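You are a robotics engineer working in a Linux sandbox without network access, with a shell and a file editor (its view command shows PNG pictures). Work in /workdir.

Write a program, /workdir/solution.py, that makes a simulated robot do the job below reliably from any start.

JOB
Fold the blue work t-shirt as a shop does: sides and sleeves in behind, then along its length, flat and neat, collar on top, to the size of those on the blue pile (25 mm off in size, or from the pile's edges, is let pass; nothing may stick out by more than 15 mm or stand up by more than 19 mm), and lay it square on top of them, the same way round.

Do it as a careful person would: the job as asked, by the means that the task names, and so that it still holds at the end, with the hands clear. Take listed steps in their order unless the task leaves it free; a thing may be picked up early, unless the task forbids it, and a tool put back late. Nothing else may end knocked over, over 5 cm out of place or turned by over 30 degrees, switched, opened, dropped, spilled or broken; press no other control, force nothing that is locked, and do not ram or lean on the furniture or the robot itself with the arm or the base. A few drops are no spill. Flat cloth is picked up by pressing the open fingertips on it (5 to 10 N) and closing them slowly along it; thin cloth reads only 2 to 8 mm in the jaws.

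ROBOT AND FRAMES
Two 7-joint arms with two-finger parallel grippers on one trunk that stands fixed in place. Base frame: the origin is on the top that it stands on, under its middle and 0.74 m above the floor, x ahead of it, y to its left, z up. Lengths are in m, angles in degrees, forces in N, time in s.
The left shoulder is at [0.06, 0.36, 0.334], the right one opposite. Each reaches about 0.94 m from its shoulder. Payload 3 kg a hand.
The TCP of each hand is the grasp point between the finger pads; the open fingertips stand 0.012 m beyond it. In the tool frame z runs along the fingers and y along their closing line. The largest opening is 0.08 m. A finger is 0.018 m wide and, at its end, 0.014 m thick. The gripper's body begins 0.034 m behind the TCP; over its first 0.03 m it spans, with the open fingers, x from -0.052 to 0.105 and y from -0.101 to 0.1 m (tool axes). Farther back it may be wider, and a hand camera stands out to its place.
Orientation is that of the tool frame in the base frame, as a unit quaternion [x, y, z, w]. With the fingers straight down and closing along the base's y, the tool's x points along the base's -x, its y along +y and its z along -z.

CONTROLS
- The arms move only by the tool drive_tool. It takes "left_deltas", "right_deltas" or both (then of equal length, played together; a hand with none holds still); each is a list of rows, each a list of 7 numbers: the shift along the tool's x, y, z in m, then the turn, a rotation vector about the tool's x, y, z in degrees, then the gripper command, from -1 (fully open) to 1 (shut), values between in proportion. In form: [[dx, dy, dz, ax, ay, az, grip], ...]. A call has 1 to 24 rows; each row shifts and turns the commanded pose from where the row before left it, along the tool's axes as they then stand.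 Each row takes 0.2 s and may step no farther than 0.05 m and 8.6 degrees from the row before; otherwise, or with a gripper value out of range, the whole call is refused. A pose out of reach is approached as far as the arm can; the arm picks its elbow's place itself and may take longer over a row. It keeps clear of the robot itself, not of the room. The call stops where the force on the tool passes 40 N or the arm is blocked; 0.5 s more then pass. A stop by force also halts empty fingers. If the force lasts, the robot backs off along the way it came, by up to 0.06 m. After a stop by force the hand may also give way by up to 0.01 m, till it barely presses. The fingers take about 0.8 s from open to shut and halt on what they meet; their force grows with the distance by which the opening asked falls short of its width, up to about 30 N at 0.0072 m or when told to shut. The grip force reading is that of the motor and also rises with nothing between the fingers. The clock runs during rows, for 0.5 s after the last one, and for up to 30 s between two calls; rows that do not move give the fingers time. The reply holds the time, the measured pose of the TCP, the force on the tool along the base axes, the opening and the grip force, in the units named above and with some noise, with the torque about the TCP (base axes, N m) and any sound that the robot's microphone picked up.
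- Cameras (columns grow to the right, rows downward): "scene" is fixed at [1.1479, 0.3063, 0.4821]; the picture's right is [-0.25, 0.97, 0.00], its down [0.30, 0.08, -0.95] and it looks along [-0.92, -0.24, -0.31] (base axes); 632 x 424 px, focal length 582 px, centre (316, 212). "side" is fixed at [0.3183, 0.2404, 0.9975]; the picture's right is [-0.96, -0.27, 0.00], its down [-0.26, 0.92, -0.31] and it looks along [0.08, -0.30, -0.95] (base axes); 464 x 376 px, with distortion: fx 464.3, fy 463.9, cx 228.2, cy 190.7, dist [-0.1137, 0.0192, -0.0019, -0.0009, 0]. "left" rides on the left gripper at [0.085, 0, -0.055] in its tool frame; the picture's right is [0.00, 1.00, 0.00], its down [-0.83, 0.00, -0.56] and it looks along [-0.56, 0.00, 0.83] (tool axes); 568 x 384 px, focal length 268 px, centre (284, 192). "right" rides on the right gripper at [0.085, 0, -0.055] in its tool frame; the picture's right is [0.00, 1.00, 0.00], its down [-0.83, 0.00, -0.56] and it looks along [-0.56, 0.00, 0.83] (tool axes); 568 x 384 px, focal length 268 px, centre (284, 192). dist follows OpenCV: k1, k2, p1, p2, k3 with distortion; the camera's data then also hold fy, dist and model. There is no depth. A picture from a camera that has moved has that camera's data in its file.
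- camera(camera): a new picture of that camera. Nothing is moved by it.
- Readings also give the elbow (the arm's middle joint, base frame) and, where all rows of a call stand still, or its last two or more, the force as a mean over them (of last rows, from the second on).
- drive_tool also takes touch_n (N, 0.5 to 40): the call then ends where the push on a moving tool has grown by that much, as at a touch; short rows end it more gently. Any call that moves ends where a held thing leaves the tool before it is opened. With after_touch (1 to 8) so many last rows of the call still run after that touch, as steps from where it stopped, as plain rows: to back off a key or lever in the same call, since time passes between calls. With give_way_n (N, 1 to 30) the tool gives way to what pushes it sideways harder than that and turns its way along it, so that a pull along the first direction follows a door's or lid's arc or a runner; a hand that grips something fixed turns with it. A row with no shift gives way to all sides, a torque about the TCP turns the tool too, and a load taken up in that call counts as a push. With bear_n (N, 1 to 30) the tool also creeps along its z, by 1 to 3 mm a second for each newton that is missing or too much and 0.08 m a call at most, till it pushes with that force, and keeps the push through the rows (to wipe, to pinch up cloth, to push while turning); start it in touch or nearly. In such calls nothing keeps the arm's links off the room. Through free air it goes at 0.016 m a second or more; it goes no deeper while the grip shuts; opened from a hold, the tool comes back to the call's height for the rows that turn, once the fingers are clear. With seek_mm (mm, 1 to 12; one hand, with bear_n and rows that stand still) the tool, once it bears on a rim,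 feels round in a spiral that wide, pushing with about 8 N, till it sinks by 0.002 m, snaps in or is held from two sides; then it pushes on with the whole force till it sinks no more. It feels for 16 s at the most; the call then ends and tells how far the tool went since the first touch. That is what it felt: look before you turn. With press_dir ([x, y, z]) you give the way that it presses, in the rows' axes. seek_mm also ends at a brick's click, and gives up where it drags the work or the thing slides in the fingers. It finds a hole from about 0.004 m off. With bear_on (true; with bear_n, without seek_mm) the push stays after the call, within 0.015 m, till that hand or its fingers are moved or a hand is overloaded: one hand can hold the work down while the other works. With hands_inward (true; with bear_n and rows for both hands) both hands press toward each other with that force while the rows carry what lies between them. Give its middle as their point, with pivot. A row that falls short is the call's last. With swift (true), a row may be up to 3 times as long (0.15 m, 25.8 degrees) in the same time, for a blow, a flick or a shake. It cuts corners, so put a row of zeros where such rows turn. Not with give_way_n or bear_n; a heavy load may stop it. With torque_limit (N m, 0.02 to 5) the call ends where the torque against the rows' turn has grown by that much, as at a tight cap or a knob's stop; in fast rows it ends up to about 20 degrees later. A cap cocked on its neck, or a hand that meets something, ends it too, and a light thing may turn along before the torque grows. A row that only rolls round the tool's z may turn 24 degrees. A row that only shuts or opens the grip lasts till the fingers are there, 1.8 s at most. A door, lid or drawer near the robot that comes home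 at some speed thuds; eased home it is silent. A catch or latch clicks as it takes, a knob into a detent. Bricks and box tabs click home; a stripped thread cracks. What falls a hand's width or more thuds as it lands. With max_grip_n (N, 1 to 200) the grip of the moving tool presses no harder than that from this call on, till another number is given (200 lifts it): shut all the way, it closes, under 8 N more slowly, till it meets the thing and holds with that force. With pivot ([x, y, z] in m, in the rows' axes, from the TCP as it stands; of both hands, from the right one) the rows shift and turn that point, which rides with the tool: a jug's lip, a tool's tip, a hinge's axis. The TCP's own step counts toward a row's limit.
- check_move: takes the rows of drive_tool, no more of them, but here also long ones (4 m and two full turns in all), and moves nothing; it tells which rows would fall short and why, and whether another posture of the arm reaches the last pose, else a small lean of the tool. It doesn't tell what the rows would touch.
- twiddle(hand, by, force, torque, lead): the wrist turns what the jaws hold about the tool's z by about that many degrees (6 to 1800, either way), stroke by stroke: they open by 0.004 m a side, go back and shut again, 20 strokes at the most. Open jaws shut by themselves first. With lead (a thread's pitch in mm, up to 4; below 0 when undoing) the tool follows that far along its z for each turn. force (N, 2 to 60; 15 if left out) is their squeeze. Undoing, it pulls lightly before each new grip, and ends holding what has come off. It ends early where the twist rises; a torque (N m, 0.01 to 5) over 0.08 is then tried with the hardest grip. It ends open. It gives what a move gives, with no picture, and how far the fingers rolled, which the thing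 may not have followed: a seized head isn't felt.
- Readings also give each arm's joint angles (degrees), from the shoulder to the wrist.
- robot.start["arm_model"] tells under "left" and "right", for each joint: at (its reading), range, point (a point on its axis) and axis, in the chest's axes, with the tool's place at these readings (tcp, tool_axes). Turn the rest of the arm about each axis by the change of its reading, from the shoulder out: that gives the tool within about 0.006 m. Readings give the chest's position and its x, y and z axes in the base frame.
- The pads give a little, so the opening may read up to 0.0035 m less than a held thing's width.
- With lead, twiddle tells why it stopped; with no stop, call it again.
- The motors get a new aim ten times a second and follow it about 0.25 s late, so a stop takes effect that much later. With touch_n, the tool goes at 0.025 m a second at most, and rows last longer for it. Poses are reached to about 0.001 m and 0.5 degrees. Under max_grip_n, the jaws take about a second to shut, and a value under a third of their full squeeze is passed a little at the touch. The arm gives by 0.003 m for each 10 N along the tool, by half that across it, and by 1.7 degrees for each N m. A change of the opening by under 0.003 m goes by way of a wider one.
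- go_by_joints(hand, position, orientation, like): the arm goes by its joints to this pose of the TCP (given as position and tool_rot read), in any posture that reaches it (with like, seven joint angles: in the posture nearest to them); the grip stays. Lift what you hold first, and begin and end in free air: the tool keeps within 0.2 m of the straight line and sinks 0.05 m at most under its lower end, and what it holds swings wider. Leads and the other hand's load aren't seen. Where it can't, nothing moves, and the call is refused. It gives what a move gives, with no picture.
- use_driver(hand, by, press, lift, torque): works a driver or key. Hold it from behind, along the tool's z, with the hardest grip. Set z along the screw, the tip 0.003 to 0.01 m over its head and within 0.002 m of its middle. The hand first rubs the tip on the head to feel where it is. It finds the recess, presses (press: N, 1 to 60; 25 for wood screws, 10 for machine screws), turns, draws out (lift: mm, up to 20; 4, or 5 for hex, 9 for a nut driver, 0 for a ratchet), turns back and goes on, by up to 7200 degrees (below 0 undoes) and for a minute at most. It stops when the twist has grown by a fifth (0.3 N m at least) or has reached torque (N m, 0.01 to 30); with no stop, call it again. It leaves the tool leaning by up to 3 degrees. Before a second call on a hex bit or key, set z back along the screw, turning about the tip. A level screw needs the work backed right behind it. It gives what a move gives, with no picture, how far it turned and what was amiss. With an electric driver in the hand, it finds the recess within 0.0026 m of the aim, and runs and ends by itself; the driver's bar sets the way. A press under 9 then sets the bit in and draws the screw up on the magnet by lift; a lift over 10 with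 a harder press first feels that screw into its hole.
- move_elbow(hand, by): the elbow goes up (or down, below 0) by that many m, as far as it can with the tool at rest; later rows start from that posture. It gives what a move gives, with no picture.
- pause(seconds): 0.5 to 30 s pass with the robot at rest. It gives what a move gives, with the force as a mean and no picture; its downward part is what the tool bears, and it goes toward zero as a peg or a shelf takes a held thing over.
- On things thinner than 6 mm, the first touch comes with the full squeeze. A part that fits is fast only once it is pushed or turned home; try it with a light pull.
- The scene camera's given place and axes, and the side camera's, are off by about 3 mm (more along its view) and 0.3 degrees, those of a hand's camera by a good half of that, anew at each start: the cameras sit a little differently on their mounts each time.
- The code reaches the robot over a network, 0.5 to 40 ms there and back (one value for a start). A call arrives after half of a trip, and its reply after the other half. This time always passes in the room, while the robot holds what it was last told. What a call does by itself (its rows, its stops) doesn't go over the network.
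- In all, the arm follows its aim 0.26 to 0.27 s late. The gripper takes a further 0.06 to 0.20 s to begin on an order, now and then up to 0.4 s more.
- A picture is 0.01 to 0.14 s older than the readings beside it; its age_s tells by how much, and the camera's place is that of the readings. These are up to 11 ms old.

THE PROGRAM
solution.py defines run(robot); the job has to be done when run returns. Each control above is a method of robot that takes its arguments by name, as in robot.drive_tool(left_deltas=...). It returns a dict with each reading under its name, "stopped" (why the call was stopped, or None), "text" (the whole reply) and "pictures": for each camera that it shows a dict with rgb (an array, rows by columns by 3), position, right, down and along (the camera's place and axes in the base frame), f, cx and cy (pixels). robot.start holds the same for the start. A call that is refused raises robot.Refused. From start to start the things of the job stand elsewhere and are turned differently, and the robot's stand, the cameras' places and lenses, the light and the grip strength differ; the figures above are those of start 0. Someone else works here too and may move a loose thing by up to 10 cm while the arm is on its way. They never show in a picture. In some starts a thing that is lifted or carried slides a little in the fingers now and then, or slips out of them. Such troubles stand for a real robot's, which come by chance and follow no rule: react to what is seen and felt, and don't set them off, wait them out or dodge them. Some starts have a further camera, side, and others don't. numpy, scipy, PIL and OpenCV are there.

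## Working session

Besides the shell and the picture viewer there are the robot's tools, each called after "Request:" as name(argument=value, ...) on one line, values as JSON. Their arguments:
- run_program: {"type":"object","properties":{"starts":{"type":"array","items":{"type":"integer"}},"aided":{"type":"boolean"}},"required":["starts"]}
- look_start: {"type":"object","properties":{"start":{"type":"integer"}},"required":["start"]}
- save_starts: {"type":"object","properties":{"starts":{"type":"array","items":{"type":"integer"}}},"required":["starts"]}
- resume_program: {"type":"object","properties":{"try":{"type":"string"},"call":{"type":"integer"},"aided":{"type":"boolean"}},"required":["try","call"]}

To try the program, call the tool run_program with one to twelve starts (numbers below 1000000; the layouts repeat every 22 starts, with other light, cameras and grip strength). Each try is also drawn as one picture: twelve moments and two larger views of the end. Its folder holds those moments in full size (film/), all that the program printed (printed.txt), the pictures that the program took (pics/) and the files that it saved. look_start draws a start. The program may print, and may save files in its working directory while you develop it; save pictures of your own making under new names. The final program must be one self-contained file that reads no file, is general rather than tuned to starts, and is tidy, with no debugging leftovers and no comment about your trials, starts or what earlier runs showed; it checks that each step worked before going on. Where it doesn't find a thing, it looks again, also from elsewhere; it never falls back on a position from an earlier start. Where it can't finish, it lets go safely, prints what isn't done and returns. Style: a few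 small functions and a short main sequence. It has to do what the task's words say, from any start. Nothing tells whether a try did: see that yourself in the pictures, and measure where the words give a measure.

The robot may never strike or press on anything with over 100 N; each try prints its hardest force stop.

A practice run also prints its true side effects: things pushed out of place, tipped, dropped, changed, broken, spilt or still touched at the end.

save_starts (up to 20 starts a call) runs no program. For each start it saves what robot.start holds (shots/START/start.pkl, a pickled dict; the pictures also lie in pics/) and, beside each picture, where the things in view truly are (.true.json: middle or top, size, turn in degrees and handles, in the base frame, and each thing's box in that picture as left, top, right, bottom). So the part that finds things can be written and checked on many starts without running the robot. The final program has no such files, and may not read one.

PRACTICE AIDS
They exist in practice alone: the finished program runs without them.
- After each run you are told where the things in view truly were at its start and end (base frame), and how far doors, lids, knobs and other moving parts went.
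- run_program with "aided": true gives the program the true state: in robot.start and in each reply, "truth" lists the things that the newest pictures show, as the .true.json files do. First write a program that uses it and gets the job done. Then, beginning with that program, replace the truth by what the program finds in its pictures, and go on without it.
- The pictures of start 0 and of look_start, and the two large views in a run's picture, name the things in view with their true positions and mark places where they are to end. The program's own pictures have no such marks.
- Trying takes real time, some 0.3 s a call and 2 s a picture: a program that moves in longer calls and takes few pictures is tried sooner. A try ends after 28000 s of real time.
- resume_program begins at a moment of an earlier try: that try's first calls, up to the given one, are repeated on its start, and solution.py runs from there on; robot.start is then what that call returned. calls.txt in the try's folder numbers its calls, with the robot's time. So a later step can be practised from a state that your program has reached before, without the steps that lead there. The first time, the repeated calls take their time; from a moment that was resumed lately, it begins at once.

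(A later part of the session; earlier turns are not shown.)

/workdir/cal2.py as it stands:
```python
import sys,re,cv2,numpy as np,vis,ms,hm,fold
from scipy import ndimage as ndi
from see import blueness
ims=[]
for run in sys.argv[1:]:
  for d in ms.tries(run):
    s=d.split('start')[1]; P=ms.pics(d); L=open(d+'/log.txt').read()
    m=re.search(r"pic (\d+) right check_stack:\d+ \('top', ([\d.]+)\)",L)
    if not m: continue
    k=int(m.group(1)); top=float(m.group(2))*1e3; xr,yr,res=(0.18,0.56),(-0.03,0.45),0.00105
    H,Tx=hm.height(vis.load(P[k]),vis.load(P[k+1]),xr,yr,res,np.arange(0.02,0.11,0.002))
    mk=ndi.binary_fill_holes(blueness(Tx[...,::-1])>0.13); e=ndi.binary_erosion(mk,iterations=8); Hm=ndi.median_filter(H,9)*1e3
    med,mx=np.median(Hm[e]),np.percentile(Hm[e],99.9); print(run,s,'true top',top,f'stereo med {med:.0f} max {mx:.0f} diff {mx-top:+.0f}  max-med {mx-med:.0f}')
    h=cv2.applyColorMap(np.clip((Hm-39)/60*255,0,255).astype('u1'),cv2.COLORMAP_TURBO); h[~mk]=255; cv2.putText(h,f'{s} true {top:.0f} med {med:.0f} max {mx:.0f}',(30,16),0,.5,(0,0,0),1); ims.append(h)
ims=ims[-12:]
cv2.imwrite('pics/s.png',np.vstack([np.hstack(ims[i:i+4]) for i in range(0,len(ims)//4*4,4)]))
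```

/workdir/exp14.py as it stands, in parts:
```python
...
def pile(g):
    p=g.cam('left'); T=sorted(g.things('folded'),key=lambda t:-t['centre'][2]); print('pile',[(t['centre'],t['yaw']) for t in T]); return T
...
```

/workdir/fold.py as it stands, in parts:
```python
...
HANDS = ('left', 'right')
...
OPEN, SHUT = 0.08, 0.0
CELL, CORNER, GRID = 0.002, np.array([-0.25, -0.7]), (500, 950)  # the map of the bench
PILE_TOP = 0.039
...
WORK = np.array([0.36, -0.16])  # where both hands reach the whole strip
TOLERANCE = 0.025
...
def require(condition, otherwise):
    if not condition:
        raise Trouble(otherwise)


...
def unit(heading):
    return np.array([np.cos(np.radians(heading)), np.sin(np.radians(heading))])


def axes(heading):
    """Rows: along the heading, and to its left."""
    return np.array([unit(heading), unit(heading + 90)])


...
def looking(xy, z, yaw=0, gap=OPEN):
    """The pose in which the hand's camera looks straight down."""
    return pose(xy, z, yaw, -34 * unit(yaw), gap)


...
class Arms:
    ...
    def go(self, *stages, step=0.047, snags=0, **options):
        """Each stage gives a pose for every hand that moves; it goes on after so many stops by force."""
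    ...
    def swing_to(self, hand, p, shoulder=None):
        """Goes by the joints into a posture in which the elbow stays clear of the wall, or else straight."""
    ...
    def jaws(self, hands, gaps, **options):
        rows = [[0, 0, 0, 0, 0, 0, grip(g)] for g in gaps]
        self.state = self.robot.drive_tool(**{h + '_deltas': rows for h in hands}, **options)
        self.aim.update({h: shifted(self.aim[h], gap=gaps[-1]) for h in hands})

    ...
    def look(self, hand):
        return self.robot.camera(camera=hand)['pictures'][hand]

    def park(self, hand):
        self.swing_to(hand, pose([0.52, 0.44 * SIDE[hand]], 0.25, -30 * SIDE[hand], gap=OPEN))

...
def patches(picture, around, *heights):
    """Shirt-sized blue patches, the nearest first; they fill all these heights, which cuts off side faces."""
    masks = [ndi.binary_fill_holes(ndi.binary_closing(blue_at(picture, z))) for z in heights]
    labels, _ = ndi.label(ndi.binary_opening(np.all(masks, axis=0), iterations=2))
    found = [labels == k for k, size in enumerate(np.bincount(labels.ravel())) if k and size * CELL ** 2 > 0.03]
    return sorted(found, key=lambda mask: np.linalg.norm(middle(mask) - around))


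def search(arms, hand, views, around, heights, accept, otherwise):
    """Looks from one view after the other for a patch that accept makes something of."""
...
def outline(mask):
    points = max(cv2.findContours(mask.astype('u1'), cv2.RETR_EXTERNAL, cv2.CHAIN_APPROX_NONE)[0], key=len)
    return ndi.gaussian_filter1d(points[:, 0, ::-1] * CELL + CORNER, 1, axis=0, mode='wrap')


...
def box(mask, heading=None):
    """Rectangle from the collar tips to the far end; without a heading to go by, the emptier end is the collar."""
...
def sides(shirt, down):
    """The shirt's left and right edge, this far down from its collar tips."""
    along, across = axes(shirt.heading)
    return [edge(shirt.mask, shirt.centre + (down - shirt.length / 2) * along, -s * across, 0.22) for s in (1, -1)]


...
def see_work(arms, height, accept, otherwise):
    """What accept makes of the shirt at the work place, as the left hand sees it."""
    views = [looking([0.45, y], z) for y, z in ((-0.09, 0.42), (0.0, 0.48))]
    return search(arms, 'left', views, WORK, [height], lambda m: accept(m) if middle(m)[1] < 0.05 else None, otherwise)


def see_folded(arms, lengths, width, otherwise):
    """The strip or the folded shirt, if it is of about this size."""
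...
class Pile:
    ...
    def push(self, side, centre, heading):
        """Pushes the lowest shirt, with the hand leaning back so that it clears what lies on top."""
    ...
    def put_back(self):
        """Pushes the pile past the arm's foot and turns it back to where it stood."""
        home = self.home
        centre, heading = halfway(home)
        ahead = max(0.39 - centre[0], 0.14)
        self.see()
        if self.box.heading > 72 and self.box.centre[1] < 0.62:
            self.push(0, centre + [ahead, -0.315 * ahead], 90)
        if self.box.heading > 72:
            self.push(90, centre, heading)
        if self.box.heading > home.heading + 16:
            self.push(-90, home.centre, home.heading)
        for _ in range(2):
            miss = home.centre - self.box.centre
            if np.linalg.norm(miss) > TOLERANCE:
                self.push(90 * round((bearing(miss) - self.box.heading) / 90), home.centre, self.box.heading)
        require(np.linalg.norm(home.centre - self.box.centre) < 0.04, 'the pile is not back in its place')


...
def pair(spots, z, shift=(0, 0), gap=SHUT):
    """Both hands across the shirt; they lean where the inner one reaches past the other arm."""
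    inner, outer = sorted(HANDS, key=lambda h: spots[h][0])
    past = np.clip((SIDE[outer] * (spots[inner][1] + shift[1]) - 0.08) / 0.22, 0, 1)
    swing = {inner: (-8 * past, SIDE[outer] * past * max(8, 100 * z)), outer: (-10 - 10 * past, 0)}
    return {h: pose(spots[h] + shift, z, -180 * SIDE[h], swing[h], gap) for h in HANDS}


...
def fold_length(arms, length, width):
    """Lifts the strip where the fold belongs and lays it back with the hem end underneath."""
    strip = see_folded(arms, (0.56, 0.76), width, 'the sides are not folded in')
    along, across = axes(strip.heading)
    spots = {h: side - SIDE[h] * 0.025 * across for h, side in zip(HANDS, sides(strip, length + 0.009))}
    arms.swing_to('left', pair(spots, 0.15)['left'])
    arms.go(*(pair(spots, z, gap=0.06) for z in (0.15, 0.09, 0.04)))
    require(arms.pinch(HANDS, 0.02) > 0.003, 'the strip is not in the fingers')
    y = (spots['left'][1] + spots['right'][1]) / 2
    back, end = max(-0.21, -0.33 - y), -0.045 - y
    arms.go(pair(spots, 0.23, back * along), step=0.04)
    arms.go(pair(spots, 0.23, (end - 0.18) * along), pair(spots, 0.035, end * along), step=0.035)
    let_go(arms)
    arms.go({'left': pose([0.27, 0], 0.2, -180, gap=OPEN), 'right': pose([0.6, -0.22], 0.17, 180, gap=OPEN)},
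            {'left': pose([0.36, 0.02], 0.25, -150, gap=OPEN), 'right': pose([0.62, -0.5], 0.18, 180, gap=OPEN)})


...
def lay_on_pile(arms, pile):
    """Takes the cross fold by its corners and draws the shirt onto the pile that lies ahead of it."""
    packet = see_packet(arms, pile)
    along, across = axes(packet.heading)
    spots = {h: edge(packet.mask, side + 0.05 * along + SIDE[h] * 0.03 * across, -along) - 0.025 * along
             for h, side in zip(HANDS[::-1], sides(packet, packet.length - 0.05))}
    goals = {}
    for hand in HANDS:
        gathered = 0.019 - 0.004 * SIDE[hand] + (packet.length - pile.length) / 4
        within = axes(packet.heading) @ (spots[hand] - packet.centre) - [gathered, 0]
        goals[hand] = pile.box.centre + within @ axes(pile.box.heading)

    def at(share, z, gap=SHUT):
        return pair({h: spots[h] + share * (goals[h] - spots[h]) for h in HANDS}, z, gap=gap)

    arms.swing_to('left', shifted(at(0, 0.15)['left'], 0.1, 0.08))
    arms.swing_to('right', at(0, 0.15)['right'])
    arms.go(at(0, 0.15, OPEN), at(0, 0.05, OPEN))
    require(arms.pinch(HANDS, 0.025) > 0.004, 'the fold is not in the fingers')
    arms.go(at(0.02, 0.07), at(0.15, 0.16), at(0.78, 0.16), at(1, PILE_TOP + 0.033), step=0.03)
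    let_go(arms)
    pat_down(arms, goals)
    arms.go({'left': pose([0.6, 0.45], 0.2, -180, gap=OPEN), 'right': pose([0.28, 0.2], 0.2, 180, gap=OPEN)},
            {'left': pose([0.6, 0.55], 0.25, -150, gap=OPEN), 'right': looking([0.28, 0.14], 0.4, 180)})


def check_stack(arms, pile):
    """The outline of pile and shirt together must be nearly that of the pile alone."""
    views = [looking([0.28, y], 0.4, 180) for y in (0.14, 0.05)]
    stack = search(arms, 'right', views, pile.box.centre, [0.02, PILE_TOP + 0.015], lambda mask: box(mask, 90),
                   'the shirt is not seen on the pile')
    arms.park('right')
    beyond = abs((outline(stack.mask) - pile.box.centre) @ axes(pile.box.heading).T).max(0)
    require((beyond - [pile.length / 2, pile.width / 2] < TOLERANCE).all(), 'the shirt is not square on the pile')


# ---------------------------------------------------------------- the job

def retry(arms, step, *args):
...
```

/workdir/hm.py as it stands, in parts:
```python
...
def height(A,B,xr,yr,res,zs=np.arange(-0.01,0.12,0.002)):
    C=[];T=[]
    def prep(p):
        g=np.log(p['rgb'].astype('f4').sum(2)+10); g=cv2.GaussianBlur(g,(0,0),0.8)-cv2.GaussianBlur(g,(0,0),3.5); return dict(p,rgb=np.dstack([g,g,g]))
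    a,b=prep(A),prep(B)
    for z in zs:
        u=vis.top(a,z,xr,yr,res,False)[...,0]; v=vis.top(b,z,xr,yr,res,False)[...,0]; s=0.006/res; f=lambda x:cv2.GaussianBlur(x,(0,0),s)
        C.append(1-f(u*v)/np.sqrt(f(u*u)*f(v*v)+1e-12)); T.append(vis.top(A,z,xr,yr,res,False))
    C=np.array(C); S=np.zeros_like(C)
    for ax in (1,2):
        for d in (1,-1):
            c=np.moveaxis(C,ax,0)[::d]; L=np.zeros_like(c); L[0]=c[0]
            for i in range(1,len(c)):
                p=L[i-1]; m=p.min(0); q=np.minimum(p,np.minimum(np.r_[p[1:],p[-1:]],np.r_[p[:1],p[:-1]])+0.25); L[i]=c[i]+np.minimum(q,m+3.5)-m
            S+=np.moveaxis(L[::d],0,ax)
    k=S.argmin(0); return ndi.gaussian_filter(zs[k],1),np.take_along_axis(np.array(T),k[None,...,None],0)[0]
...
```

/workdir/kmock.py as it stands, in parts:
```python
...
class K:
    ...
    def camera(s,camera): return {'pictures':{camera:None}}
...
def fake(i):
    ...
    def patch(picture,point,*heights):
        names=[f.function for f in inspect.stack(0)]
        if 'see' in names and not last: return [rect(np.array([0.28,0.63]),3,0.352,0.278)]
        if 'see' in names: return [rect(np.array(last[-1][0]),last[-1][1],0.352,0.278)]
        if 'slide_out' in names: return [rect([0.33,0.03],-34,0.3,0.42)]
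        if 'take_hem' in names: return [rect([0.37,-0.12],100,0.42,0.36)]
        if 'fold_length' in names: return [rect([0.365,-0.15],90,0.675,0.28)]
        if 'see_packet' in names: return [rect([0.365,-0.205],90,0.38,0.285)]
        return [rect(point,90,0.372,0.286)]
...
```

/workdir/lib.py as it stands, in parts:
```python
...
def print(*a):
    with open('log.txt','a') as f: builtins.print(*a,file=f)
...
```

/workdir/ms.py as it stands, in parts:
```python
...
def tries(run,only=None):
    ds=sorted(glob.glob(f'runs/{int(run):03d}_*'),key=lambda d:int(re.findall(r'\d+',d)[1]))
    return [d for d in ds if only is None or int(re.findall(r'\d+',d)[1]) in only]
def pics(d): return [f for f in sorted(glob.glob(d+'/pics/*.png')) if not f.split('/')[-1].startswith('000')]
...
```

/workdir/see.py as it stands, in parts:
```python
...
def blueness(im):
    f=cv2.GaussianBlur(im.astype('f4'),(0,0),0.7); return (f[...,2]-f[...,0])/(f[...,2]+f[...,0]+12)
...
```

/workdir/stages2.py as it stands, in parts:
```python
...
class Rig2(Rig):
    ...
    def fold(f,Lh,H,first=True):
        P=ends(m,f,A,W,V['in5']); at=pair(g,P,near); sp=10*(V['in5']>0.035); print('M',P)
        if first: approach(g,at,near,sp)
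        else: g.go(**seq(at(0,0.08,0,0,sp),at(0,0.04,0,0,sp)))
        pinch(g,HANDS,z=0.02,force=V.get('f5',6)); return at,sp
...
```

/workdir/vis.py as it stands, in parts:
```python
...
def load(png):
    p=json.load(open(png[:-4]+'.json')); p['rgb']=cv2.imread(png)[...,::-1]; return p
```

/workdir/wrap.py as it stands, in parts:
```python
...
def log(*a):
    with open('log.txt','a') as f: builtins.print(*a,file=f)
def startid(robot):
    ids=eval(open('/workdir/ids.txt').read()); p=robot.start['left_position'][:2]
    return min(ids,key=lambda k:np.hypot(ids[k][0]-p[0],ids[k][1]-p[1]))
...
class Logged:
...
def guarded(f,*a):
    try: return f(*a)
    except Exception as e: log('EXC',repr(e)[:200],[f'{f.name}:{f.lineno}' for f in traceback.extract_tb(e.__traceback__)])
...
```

View /workdir/pics/s.png

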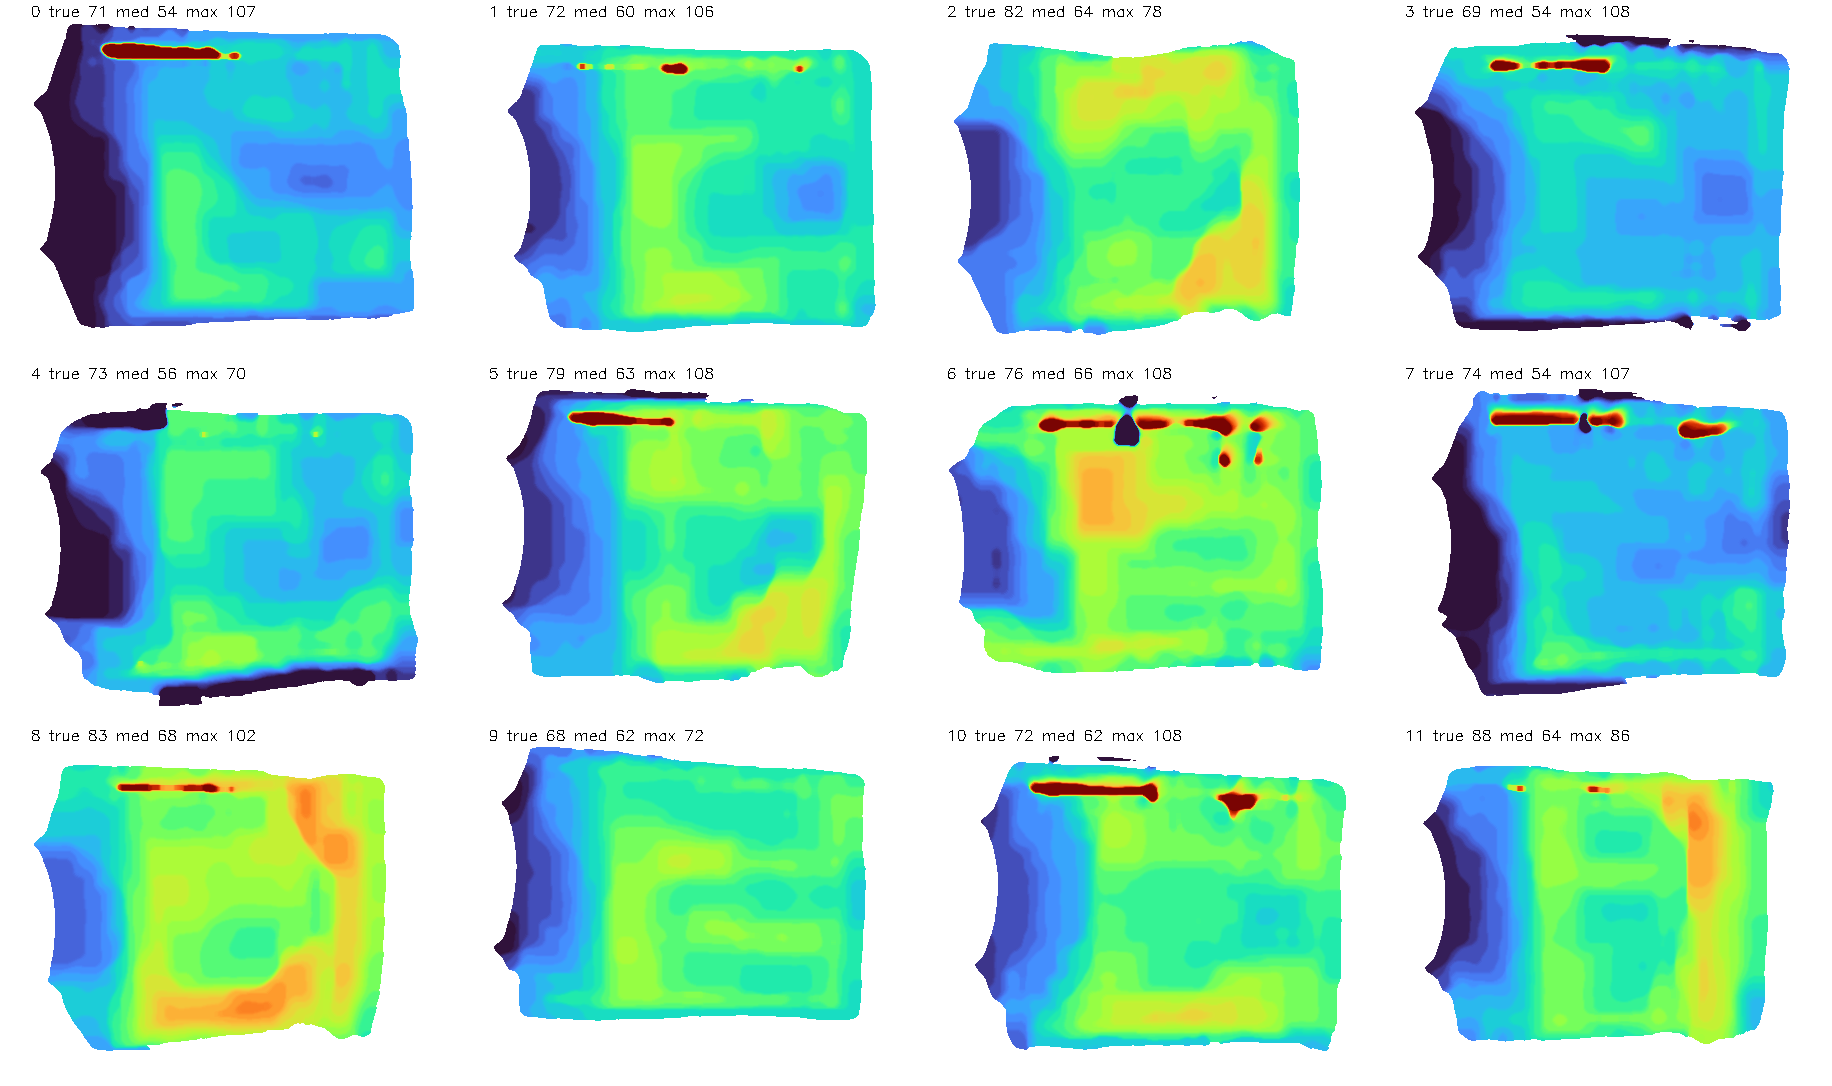

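```bash
cd /workdir; python - <<'E'
s=open('hm.py').read()
old=s[s.index("        g=np.log("):s.index("    a,b=prep")]
new='''        g=np.log(p['rgb'].astype('f4').sum(2)+10); m=ndi.binary_erosion(ndi.binary_fill_holes(blueness(p['rgb'])>0.13),iterations=2).astype('f4')
        G=lambda s:cv2.GaussianBlur(g*m,(0,0),s)/(cv2.GaussianBlur(m,(0,0),s)+1e-6); g=(G(0.8)-G(3.5))*m; g=np.clip(g,-0.04,0.04); return dict(p,rgb=np.dstack([g,g,g]))
'''
open('hm.py','w').write(s.replace(old,new))
E
python cal2.py 030 031
cat > home.py <<'E'
import sys,numpy as np,vis,ms,fold
R=[]
for d in ms.tries(sys.argv[1]):
    P=ms.pics(d); F=vis.load(P[-1]); g=fold.box(fold.patches(vis.load(P[0]),[0.27,0.63],0.01,0.029)[0]); A=fold.axes(g.heading)
    f=fold.box(fold.patches(F,[0.27,0.63],0.01,0.029)[0],g.heading); m=fold.patches(F,[0.27,0.63],0.052)[0]; q=(fold.outline(m)-g.centre)@A.T
    t=fold.box(m,g.heading); R.append(np.r_[A@(t.centre-g.centre)*1e3,t.heading-g.heading])
    print(d[14:],'home',g.centre.round(3),round(g.heading,1),'prog',(A@(f.centre-g.centre)*1e3).round(),'top',R[-1].round(1),'beyond',np.round(np.array([-q[:,0].min()+.004-.186,q[:,0].max()-.186,q[:,1].max()-.143,-q[:,1].min()-.143])*1e3))
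print(np.mean(R,0).round(1),np.std(R,0).round(1))
E
python home.py 033
```

```text
030 135387 true top 74.0 stereo med 60 max 68 diff -6  max-med 8
030 170042 true top 82.0 stereo med 56 max 99 diff +17  max-med 43
030 193754 true top 78.0 stereo med 64 max 106 diff +28  max-med 42
030 302756 true top 81.0 stereo med 62 max 95 diff +14  max-med 33
030 367799 true top 83.0 stereo med 59 max 108 diff +25  max-med 49
030 547371 true top 77.0 stereo med 62 max 74 diff -3  max-med 12
030 648105 true top 79.0 stereo med 59 max 74 diff -5  max-med 15
030 680930 true top 82.0 stereo med 57 max 106 diff +24  max-med 49
030 714346 true top 78.0 stereo med 56 max 108 diff +30  max-med 52
030 820711 true top 77.0 stereo med 60 max 106 diff +29  max-med 46
030 939498 true top 78.0 stereo med 62 max 108 diff +30  max-med 46
031 0 true top 71.0 stereo med 54 max 64 diff -7  max-med 10
031 1 true top 72.0 stereo med 60 max 72 diff -0  max-med 12
031 2 true top 82.0 stereo med 64 max 80 diff -2  max-med 16
031 3 true top 69.0 stereo med 54 max 106 diff +37  max-med 52
031 4 true top 73.0 stereo med 56 max 68 diff -5  max-med 12
031 5 true top 79.0 stereo med 62 max 78 diff -1  max-med 16
031 6 true top 76.0 stereo med 66 max 106 diff +30  max-med 40
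031 7 true top 74.0 stereo med 54 max 106 diff +32  max-med 52
031 8 true top 83.0 stereo med 68 max 87 diff +4  max-med 19
031 9 true top 68.0 stereo med 62 max 72 diff +4  max-med 10
031 10 true top 72.0 stereo med 63 max 95 diff +23  max-med 31
031 11 true top 88.0 stereo med 64 max 84 diff -4  max-med 20
104256 home [0.287 0.623] 2.4 prog [-21.   1.] top [-16.    1.3  -1.1] beyond [ 20. -13.   4.   2.]
409076 home [0.292 0.684] -3.6 prog [-20.   4.] top [-15.1   4.1  -4.2] beyond [23. -8.  9.  2.]
436600 home [0.258 0.619] -1.1 prog [-18.  -2.] top [-13.2  -1.4  -4.1] beyond [30. -5.  7.  7.]
448095 home [0.289 0.658] -7.9 prog [-22.   1.] top [-17.2   2.   -2.9] beyond [ 28. -10.  -2.  -5.]
598761 home [0.238 0.641] 4.2 prog [-17.  -1.] top [-12.4  -1.5   1. ] beyond [ 21. -10.   1.   4.]
644167 home [0.258 0.626] 15.3 prog [-12.   5.] top [-7.5  3.6  0.9] beyond [15. -7. -1. -7.]
695645 home [0.267 0.63 ] 7.8 prog [-17.   4.] top [-12.9   2.6   0.2] beyond [ 17. -13.  -2.  -8.]
717478 home [0.303 0.687] 7.4 prog [-17.  -1.] top [-12.8  -1.7  -3.2] beyond [19. -6.  2.  3.]
749403 home [0.284 0.615] 15.9 prog [-14.  -2.] top [-10.1  -3.    2.7] beyond [ 15. -11.  -3.   8.]
763858 home [0.259 0.614] 11.8 prog [-16.  -3.] top [-11.3  -3.8   2.1] beyond [22. -5. -4.  0.]
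918626 home [0.321 0.623] -10.1 prog [ 3. -4.] top [ 6.8 -3.3 -8.1] beyond [ 8. 23. 21. 28.]
972415 home [0.231 0.601] -7.2 prog [-20.  -1.] top [-15.6  -0.8  -3.2] beyond [ 26. -17.  13.   5.]
[-11.4  -0.2  -1.7] [6.1 2.6 3. ]
```

View /workdir/start0/pics/000_scene.png

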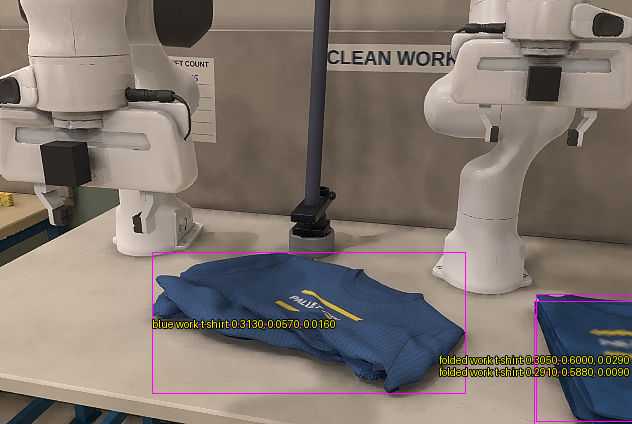

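```bash
cd /workdir; python - <<'E'
import ms,vis,cv2,re,numpy as np
ims=[]
for s in (3,7):
    d=ms.tries('031',[s])[0]; P=ms.pics(d); k=int(re.search(r"pic (\d+) right check_stack",open(d+'/log.txt').read()).group(1))
    ims.append(np.hstack([(255*(vis.top(vis.load(P[j]),z,(0.14,0.56),(-0.03,0.45),0.0011)/255.)**0.65).astype('u1') for z in (0.06,0.1) for j in (k,k+1)]))
cv2.imwrite('pics/s.png',np.vstack(ims))
E
sed -i 's/e=ndi.binary_erosion(mk,iterations=8); Hm/e=ndi.binary_erosion(mk,iterations=8); e[:int((0.275-xr[0])\/res)]=0; Hm/' cal2.py; cp pics/s.png pics/s1.png; python cal2.py 030 031
```

```text
030 135387 true top 74.0 stereo med 60 max 68 diff -6  max-med 8
030 170042 true top 82.0 stereo med 56 max 76 diff -6  max-med 20
030 193754 true top 78.0 stereo med 64 max 76 diff -2  max-med 12
030 302756 true top 81.0 stereo med 62 max 81 diff -0  max-med 19
030 367799 true top 83.0 stereo med 58 max 74 diff -9  max-med 16
030 547371 true top 77.0 stereo med 62 max 74 diff -3  max-med 12
030 648105 true top 79.0 stereo med 58 max 74 diff -5  max-med 16
030 680930 true top 82.0 stereo med 57 max 76 diff -6  max-med 19
030 714346 true top 78.0 stereo med 56 max 74 diff -4  max-med 18
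030 820711 true top 77.0 stereo med 60 max 72 diff -5  max-med 12
030 939498 true top 78.0 stereo med 62 max 78 diff -0  max-med 16
031 0 true top 71.0 stereo med 54 max 64 diff -7  max-med 10
031 1 true top 72.0 stereo med 60 max 72 diff -0  max-med 12
031 2 true top 82.0 stereo med 64 max 80 diff -2  max-med 16
031 3 true top 69.0 stereo med 54 max 64 diff -5  max-med 10
031 4 true top 73.0 stereo med 56 max 68 diff -5  max-med 12
031 5 true top 79.0 stereo med 62 max 78 diff -1  max-med 16
031 6 true top 76.0 stereo med 66 max 98 diff +22  max-med 32
031 7 true top 74.0 stereo med 54 max 64 diff -10  max-med 10
031 8 true top 83.0 stereo med 68 max 84 diff +1  max-med 16
031 9 true top 68.0 stereo med 62 max 72 diff +4  max-med 10
031 10 true top 72.0 stereo med 62 max 74 diff +2  max-med 12
031 11 true top 88.0 stereo med 64 max 84 diff -4  max-med 20
```

View /workdir/pics/s1.png

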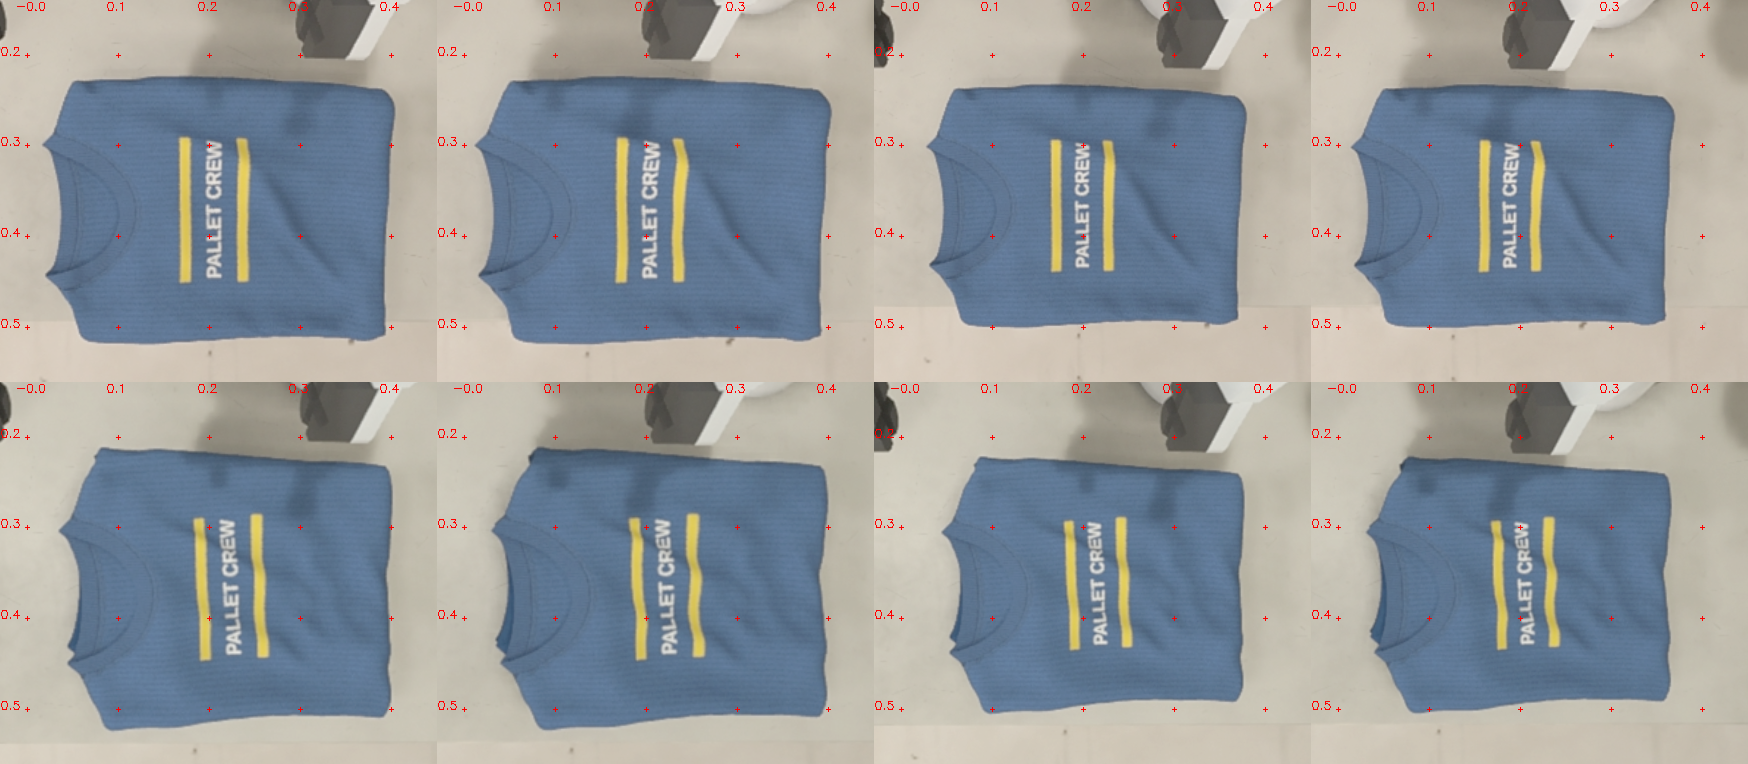

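```bash
cd /workdir; python - <<'E'
s=open('fold.py').read()
def rep(a,b,n=1):
    global s
    assert s.count(a)==n,(a,s.count(a)); s=s.replace(a,b)
rep("sides(strip, length + 0.009)","sides(strip, length)")
rep("gathered = 0.019 - ","gathered = 0.02 - ")
rep("views = [looking([0.45, y], z) for y, z in ((-0.09, 0.42), (0.0, 0.48))]","views = [looking([0.45, -0.09], 0.42), looking([0.55, -0.05], 0.46)]")
rep("see_folded(arms, (0.56, 0.76), width,","see_folded(arms, (1.5 * length, 1.94 * length), width,")
rep("""            self.push(-90, home.centre, home.heading)
""","""            # On this arc the pile drifts toward its collar end, and the longer the turn, the more it overturns.
            self.push(-90, home.centre + 0.013 * unit(home.heading), home.heading + 0.2 * (7 - home.heading))
""")
a=s.index("def check_stack"); b=s.index("# ---------------------------------------------------------------- the job")
s=s[:a]+'''def check_stack(arms, pile):
    """All cloth that is seen from both of two places must lie within the pile's edges."""
    cloth = np.ones(GRID, bool)
    for y in (0.15, 0.25):
        arms.swing_to('left', looking([0.55, y], 0.42))
        cloth &= sum(patches(arms.look('left'), WORK, PILE_TOP + 0.013)) > 0
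    require(cloth.any(), 'the shirt is not seen on the pile')
    reach = abs((np.argwhere(cloth) * CELL + CORNER - pile.box.centre) @ axes(pile.box.heading).T).max(0)
    require((reach - [pile.length / 2, pile.width / 2] < TOLERANCE).all(), 'the shirt is not square on the pile')


'''+s[b:]
rep("""'right': looking([0.28, 0.14], 0.4, 180)})
""","""'right': looking([0.28, 0.14], 0.4, 180)})
    arms.park('right')
""")
open('fold.py','w').write(s)
E
cat > exp26.py <<'E'
import sys; sys.path.insert(0,'/workdir')
from wrap import *
import fold
from fold import HANDS,pair,SHUT
orig=fold.pat_down; S=[0]
def pat_down(arms,spots):
    def note(t): log('   AFTER',t); arms.robot.camera(camera='scene')
    def P(z,dx=0,dy=0): return pair(spots,z,(dx,dy+0.015))
    def pat(dx,dy=0):
        arms.go(P(0.107,dx,dy)); arms.go(P(0.066,dx,dy),step=0.015); arms.jaws(HANDS,[SHUT]*3,bear_n=5); arms.go(P(0.107,dx,dy),step=0.025); note(f'{dx},{dy}')
    note('dropped'); orig(arms,spots); note('base')
    for dx,dy in [[],[(0,-0.08),(0,-0.14),(0,-0.19),(0,-0.24)],[(-0.025,-0.17),(0.03,-0.17),(0.03,-0.23),(-0.025,-0.23)]][S[0]]: pat(dx,dy)
    arms.go(P(0.135))
fold.pat_down=pat_down
def job(robot):
    S[0]=int(round(abs(robot.start['left_position'][2])*1e4))%3; log(startid(robot),S[0])
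    fold.run(robot)
def run(robot): guarded(job,Logged(robot))
E
cp exp26.py solution.py; sed -i "s/if 'see' in names and not last/if 'check_stack' in names: return [rect(np.array([0.365,0.21]),87,0.372,0.286)]\n        if 'see' in names and not last/" kmock.py; for s in 3 4 5 6; do python kmock.py $s | grep -E -B1 '\?\?|TROUBLE|EXC|^[0-9]+ [0-9]$' | grep -v "slide_out\|fold_sides\|limr\|^--" | cut -c1-220; done; rm -rf runs/999_*; awk 'length>120{print FILENAME": "FNR}' fold.py; python -c "
import random; random.seed(34)
L=[0,1,2,3,4,6,11,12,13,14,19,21]; print([random.randrange(100,45000)*22+l for l in L],L)"
```

```text
3 0
4 0
5 2
6 1
[764808, 517023, 846716, 42089, 332820, 45326, 563145, 528012, 95295, 613638, 443671, 494053] [0, 1, 2, 3, 4, 6, 11, 12, 13, 14, 19, 21]
```

Request:
run_program(starts=[764808,517023,846716,42089,332820,45326,563145,528012,95295,613638,443671,494053], aided=true)

```text
start 764808: the program ran to its end; ended at 318 s after 150 calls; force stops 0; side effects: none; picture: runs/034_start764808/film.png
truly, at the start (base frame, m): blue work t-shirt middle [0.313, 0.057, 0.016], its own corners (two of the hem, then the upper outer ends) [[0.307, -0.207, 0.002], [0.347, 0.244, 0.002], [0.387, 0.236, 0.029], [0.187, -0.102, 0.001]], the middle of its top edge [0.14, 0.18, 0.002], 45% lying open; folded work t-shirt middle [0.305, 0.6, 0.029], turned 96.0 degrees; folded work t-shirt middle [0.29, 0.588, 0.009], turned 94.0 degrees
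truly, at the end (base frame, m): blue work t-shirt middle [0.324, 0.595, 0.05], its own corners (two of the hem, then the upper outer ends) [[0.207, 0.543, 0.043], [0.203, 0.62, 0.045], [0.262, 0.53, 0.051], [0.237, 0.647, 0.06]], the middle of its top edge [0.136, 0.581, 0.041], 29% lying open

start 517023: the program ran to its end; ended at 285 s after 128 calls; force stops 0; side effects: none; picture: runs/034_start517023/film.png
truly, at the start (base frame, m): blue work t-shirt middle [0.343, 0.13, 0.016], its own corners (two of the hem, then the upper outer ends) [[0.287, -0.128, 0.002], [0.412, 0.307, 0.002], [0.45, 0.292, 0.029], [0.19, -0.001, 0.001]], the middle of its top edge [0.197, 0.284, 0.002], 45% lying open; folded work t-shirt middle [0.267, 0.69, 0.029], turned 104.0 degrees; folded work t-shirt middle [0.255, 0.679, 0.009], turned 101.0 degrees
truly, at the end (base frame, m): blue work t-shirt middle [0.285, 0.692, 0.05], its own corners (two of the hem, then the upper outer ends) [[0.174, 0.6, 0.046], [0.141, 0.717, 0.046], [0.22, 0.634, 0.049], [0.208, 0.729, 0.054]], the middle of its top edge [0.099, 0.663, 0.041], 31% lying open

start 846716: the program ran to its end; ended at 322 s after 152 calls; force stops 0; side effects: crew shirt is still touched; picture: runs/034_start846716/film.png
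truly, at the start (base frame, m): blue work t-shirt middle [0.349, 0.15, 0.016], its own corners (two of the hem, then the upper outer ends) [[0.364, -0.114, 0.002], [0.367, 0.339, 0.002], [0.408, 0.335, 0.029], [0.237, -0.018, 0.001]], the middle of its top edge [0.166, 0.258, 0.002], 45% lying open; folded work t-shirt middle [0.201, 0.612, 0.029], turned 91.0 degrees; folded work t-shirt middle [0.183, 0.607, 0.009], turned 88.0 degrees
truly, at the end (base frame, m): blue work t-shirt middle [0.218, 0.605, 0.049], its own corners (two of the hem, then the upper outer ends) [[0.086, 0.545, 0.044], [0.089, 0.62, 0.046], [0.124, 0.552, 0.054], [0.155, 0.631, 0.055]], the middle of its top edge [0.038, 0.6, 0.041], 30% lying open

start 42089: the program ran to its end; ended at 299 s after 132 calls; force stops 0; side effects: none; picture: runs/034_start42089/film.png
truly, at the start (base frame, m): blue work t-shirt middle [0.351, 0.114, 0.016], its own corners (two of the hem, then the upper outer ends) [[0.356, -0.15, 0.002], [0.377, 0.302, 0.002], [0.417, 0.297, 0.029], [0.232, -0.05, 0.001]], the middle of its top edge [0.173, 0.229, 0.002], 45% lying open; folded work t-shirt middle [0.234, 0.637, 0.029], turned 100.0 degrees; folded work t-shirt middle [0.22, 0.622, 0.009], turned 98.0 degrees
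truly, at the end (base frame, m): blue work t-shirt middle [0.254, 0.639, 0.05], its own corners (two of the hem, then the upper outer ends) [[0.135, 0.581, 0.043], [0.126, 0.682, 0.045], [0.194, 0.565, 0.056], [0.159, 0.687, 0.059]], the middle of its top edge [0.067, 0.607, 0.041], 30% lying open

start 332820: the program ran to its end; ended at 219 s after 107 calls; force stops 0; side effects: none; picture: runs/034_start332820/film.png
truly, at the start (base frame, m): blue work t-shirt middle [0.348, 0.134, 0.016], its own corners (two of the hem, then the upper outer ends) [[0.319, -0.129, 0.002], [0.398, 0.317, 0.002], [0.438, 0.306, 0.029], [0.209, -0.013, 0.001]], the middle of its top edge [0.186, 0.271, 0.002], 45% lying open; folded work t-shirt middle [0.314, 0.7, 0.029], turned 82.0 degrees; folded work t-shirt middle [0.298, 0.701, 0.009], turned 79.0 degrees
truly, at the end (base frame, m): blue work t-shirt middle [0.369, -0.178, 0.015], its own corners (two of the hem, then the upper outer ends) [[0.43, -0.164, 0.002], [0.359, -0.17, 0.001], [0.43, -0.263, 0.001], [0.308, -0.25, 0.012]], the middle of its top edge [0.364, -0.379, 0.002], 30% lying open
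The shirt is not neatly on the pile: a pose is out of reach

start 45326: the program ran to its end; ended at 318 s after 150 calls; force stops 0; side effects: none; picture: runs/034_start45326/film.png
truly, at the start (base frame, m): blue work t-shirt middle [0.4, 0.058, 0.016], its own corners (two of the hem, then the upper outer ends) [[0.431, -0.204, 0.002], [0.407, 0.248, 0.002], [0.447, 0.246, 0.029], [0.298, -0.117, 0.001]], the middle of its top edge [0.211, 0.155, 0.002], 45% lying open; folded work t-shirt middle [0.306, 0.607, 0.029], turned 96.0 degrees; folded work t-shirt middle [0.292, 0.595, 0.009], turned 93.0 degrees
truly, at the end (base frame, m): blue work t-shirt middle [0.317, 0.612, 0.049], its own corners (two of the hem, then the upper outer ends) [[0.201, 0.545, 0.044], [0.2, 0.643, 0.043], [0.233, 0.554, 0.053], [0.239, 0.656, 0.062]], the middle of its top edge [0.128, 0.603, 0.041], 30% lying open

start 563145: the program ran to its end; ended at 328 s after 152 calls; force stops 0; side effects: none; picture: runs/034_start563145/film.png
truly, at the start (base frame, m): blue work t-shirt middle [0.338, 0.137, 0.016], its own corners (two of the hem, then the upper outer ends) [[0.342, -0.127, 0.002], [0.364, 0.325, 0.002], [0.405, 0.319, 0.029], [0.219, -0.027, 0.001]], the middle of its top edge [0.16, 0.253, 0.002], 45% lying open; folded work t-shirt middle [0.202, 0.625, 0.029], turned 92.0 degrees; folded work t-shirt middle [0.185, 0.619, 0.009], turned 89.0 degrees
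truly, at the end (base frame, m): blue work t-shirt middle [0.224, 0.627, 0.05], its own corners (two of the hem, then the upper outer ends) [[0.101, 0.591, 0.041], [0.118, 0.658, 0.051], [0.144, 0.566, 0.053], [0.146, 0.685, 0.06]], the middle of its top edge [0.034, 0.633, 0.041], 29% lying open

start 528012: the program ran to its end; ended at 318 s after 150 calls; force stops 0; side effects: none; picture: runs/034_start528012/film.png
truly, at the start (base frame, m): blue work t-shirt middle [0.345, 0.059, 0.016], its own corners (two of the hem, then the upper outer ends) [[0.307, -0.203, 0.002], [0.401, 0.24, 0.002], [0.44, 0.228, 0.029], [0.201, -0.084, 0.001]], the middle of its top edge [0.188, 0.202, 0.002], 45% lying open; folded work t-shirt middle [0.337, 0.612, 0.029], turned 88.0 degrees; folded work t-shirt middle [0.32, 0.611, 0.009], turned 86.0 degrees
truly, at the end (base frame, m): blue work t-shirt middle [0.355, 0.612, 0.05], its own corners (two of the hem, then the upper outer ends) [[0.241, 0.61, 0.046], [0.244, 0.669, 0.046], [0.293, 0.574, 0.052], [0.272, 0.679, 0.054]], the middle of its top edge [0.164, 0.62, 0.041], 29% lying open

start 95295: the program ran to its end; ended at 297 s after 130 calls; force stops 0; side effects: none; picture: runs/034_start95295/film.png
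truly, at the start (base frame, m): blue work t-shirt middle [0.349, 0.088, 0.016], its own corners (two of the hem, then the upper outer ends) [[0.338, -0.176, 0.002], [0.386, 0.274, 0.002], [0.425, 0.266, 0.029], [0.22, -0.068, 0.001]], the middle of its top edge [0.177, 0.214, 0.002], 45% lying open; folded work t-shirt middle [0.333, 0.617, 0.029], turned 82.0 degrees; folded work t-shirt middle [0.317, 0.618, 0.009], turned 79.0 degrees
truly, at the end (base frame, m): blue work t-shirt middle [0.346, 0.618, 0.051], its own corners (two of the hem, then the upper outer ends) [[0.254, 0.607, 0.048], [0.245, 0.7, 0.047], [0.285, 0.572, 0.057], [0.266, 0.704, 0.063]], the middle of its top edge [0.156, 0.652, 0.041], 29% lying open

start 613638: the program ran to its end; ended at 324 s after 150 calls; force stops 0; side effects: none; picture: runs/034_start613638/film.png
truly, at the start (base frame, m): blue work t-shirt middle [0.356, 0.118, 0.016], its own corners (two of the hem, then the upper outer ends) [[0.35, -0.146, 0.002], [0.39, 0.305, 0.002], [0.429, 0.297, 0.029], [0.23, -0.041, 0.001]], the middle of its top edge [0.182, 0.241, 0.002], 45% lying open; folded work t-shirt middle [0.303, 0.689, 0.029], turned 97.0 degrees; folded work t-shirt middle [0.289, 0.676, 0.009], turned 95.0 degrees
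truly, at the end (base frame, m): blue work t-shirt middle [0.321, 0.691, 0.05], its own corners (two of the hem, then the upper outer ends) [[0.203, 0.636, 0.044], [0.198, 0.717, 0.047], [0.237, 0.613, 0.053], [0.239, 0.748, 0.058]], the middle of its top edge [0.137, 0.692, 0.041], 28% lying open

start 443671: the program ran to its end; ended at 304 s after 130 calls; force stops 0; side effects: none; picture: runs/034_start443671/film.png
truly, at the start (base frame, m): blue work t-shirt middle [0.347, 0.095, 0.016], its own corners (two of the hem, then the upper outer ends) [[0.388, -0.166, 0.002], [0.348, 0.285, 0.002], [0.389, 0.285, 0.029], [0.252, -0.083, 0.001]], the middle of its top edge [0.155, 0.185, 0.002], 45% lying open; folded work t-shirt middle [0.3, 0.603, 0.029], turned 79.0 degrees
truly, at the end (base frame, m): blue work t-shirt middle [0.312, 0.596, 0.05], its own corners (two of the hem, then the upper outer ends) [[0.187, 0.565, 0.042], [0.208, 0.67, 0.045], [0.222, 0.552, 0.052], [0.247, 0.659, 0.06]], the middle of its top edge [0.13, 0.642, 0.041], 30% lying open

start 494053: the program ran to its end; ended at 298 s after 130 calls; force stops 0; side effects: none; picture: runs/034_start494053/film.png
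truly, at the start (base frame, m): blue work t-shirt middle [0.377, 0.165, 0.016], its own corners (two of the hem, then the upper outer ends) [[0.432, -0.094, 0.002], [0.367, 0.354, 0.002], [0.407, 0.356, 0.029], [0.292, -0.019, 0.001]], the middle of its top edge [0.18, 0.244, 0.002], 45% lying open; folded work t-shirt middle [0.287, 0.66, 0.029], turned 83.0 degrees; folded work t-shirt middle [0.27, 0.661, 0.009], turned 80.0 degrees
truly, at the end (base frame, m): blue work t-shirt middle [0.307, 0.651, 0.051], its own corners (two of the hem, then the upper outer ends) [[0.2, 0.596, 0.045], [0.186, 0.704, 0.048], [0.234, 0.629, 0.047], [0.237, 0.719, 0.067]], the middle of its top edge [0.119, 0.682, 0.041], 30% lying open
```

```bash
cd /workdir; grep -n -B28 -m1 TROUBLE runs/034_start332820/log.txt | cut -c1-250; grep -c TROUBLE runs/034_*/log.txt
```

```text
70-[60 1911s 137.9] push:407  l[0.185,0.776,0.018] F w79.6 q[-84,24,13,145,49,11,60]
71-[61 1912s 139.4] push:408  l[0.183,0.775,0.148] F w79.6 q[-77,0,2,151,30,28,79]
72-[62 1915s 142.9] push:409 J l[0.505,0.72,0.48] F w79.6 q[-32,25,1,61,-20,122,-38]
73-  pic 11 left push:409 ('top', 0.045)
74-    box [0.374 0.862] 93.391 0.363 0.28
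75-    GOAL 180 [0.37  0.212] 87
76-[64 1918s 145.4] push:402 J l[0.364,1.1,0.15] F w79.6 q[-67,65,-2,42,2,73,25]
77-[65 1920s 147.4] push:405  l[0.364,1.098,0.016] F w79.6 q[-67,84,-2,26,2,69,25]
78-[66 1922s 148.5] push:407  l[0.366,1.085,0.016] F w79.6 q[-67,96,0,6,0,78,26]
79-    ! left hand out of reach, approached as far as the arm can: row 3 (row 3: joint 4 at its end (1 is at the shoulder); short by 0.007 m and 0.0 degrees)
80-[67 1923s 149.3] push:407  l[0.367,1.084,0.016] F w79.6 q[-67,96,0,6,0,78,26]
81-    ! left hand out of reach, approached as far as the arm can: row 1 (row 1: joint 4 at its end (1 is at the shoulder); short by 0.004 m and 0.0 degrees)
82-[68 1923s 150.1] push:407  l[0.367,1.083,0.016] F w79.6 q[-67,96,0,6,0,79,26]
83-    ! left hand out of reach, approached as far as the arm can: row 1 (row 1: joint 4 at its end (1 is at the shoulder); short by 0.004 m and 0.0 degrees)
84-[69 1925s 150.8] push:407  l[0.368,1.083,0.016] F w79.6 q[-67,95,0,6,0,78,26]
85-    ! left hand out of reach, approached as far as the arm can: row 1 (row 1: joint 4 at its end (1 is at the shoulder); short by 0.004 m and 0.0 degrees)
86-[70 1926s 151.6] push:407  l[0.369,1.082,0.016] F w79.6 q[-67,95,0,7,0,79,27]
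87-    ! left hand out of reach, approached as far as the arm can: row 1 (row 1: joint 4 at its end (1 is at the shoulder); short by 0.005 m and 0.0 degrees)
88-[71 1927s 152.4] push:407  l[0.369,1.082,0.016] F w79.6 q[-67,95,0,7,0,79,27]
89-    ! left hand out of reach, approached as far as the arm can: row 1 (row 1: joint 4 at its end (1 is at the shoulder); short by 0.005 m and 1.0 degrees)
90-[72 1928s 153.2] push:407  l[0.369,1.082,0.016] F w79.6 q[-67,95,0,7,0,79,27]
91-    ! left hand out of reach, approached as far as the arm can: row 1 (row 1: joint 4 at its end (1 is at the shoulder); short by 0.005 m and 1.0 degrees)
92-[73 1929s 153.9] push:407  l[0.369,1.082,0.016] F w79.6 q[-67,95,0,7,0,79,27]
93-    ! left hand out of reach, approached as far as the arm can: row 1 (row 1: joint 4 at its end (1 is at the shoulder); short by 0.005 m and 1.0 degrees)
94-[74 1930s 154.7] push:407  l[0.37,1.083,0.016] F w79.6 q[-67,95,0,8,0,78,27]
95-    ! left hand out of reach, approached as far as the arm can: row 1 (row 1: joint 4 at its end (1 is at the shoulder); short by 0.005 m and 1.0 degrees)
96-[75 1931s 155.5] push:407  l[0.37,1.082,0.016] F w79.6 q[-67,95,0,7,0,78,27]
97-    ! left hand out of reach, approached as far as the arm can: row 1 (row 1: joint 4 at its end (1 is at the shoulder); short by 0.004 m and 1.0 degrees)
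98:    TROUBLE push:407 a pose is out of reach
runs/034_start332820/log.txt:2
runs/034_start42089/log.txt:0
runs/034_start443671/log.txt:0
runs/034_start45326/log.txt:0
runs/034_start494053/log.txt:0
runs/034_start517023/log.txt:0
runs/034_start528012/log.txt:0
runs/034_start563145/log.txt:0
runs/034_start613638/log.txt:0
runs/034_start764808/log.txt:0
runs/034_start846716/log.txt:0
runs/034_start95295/log.txt:0
```

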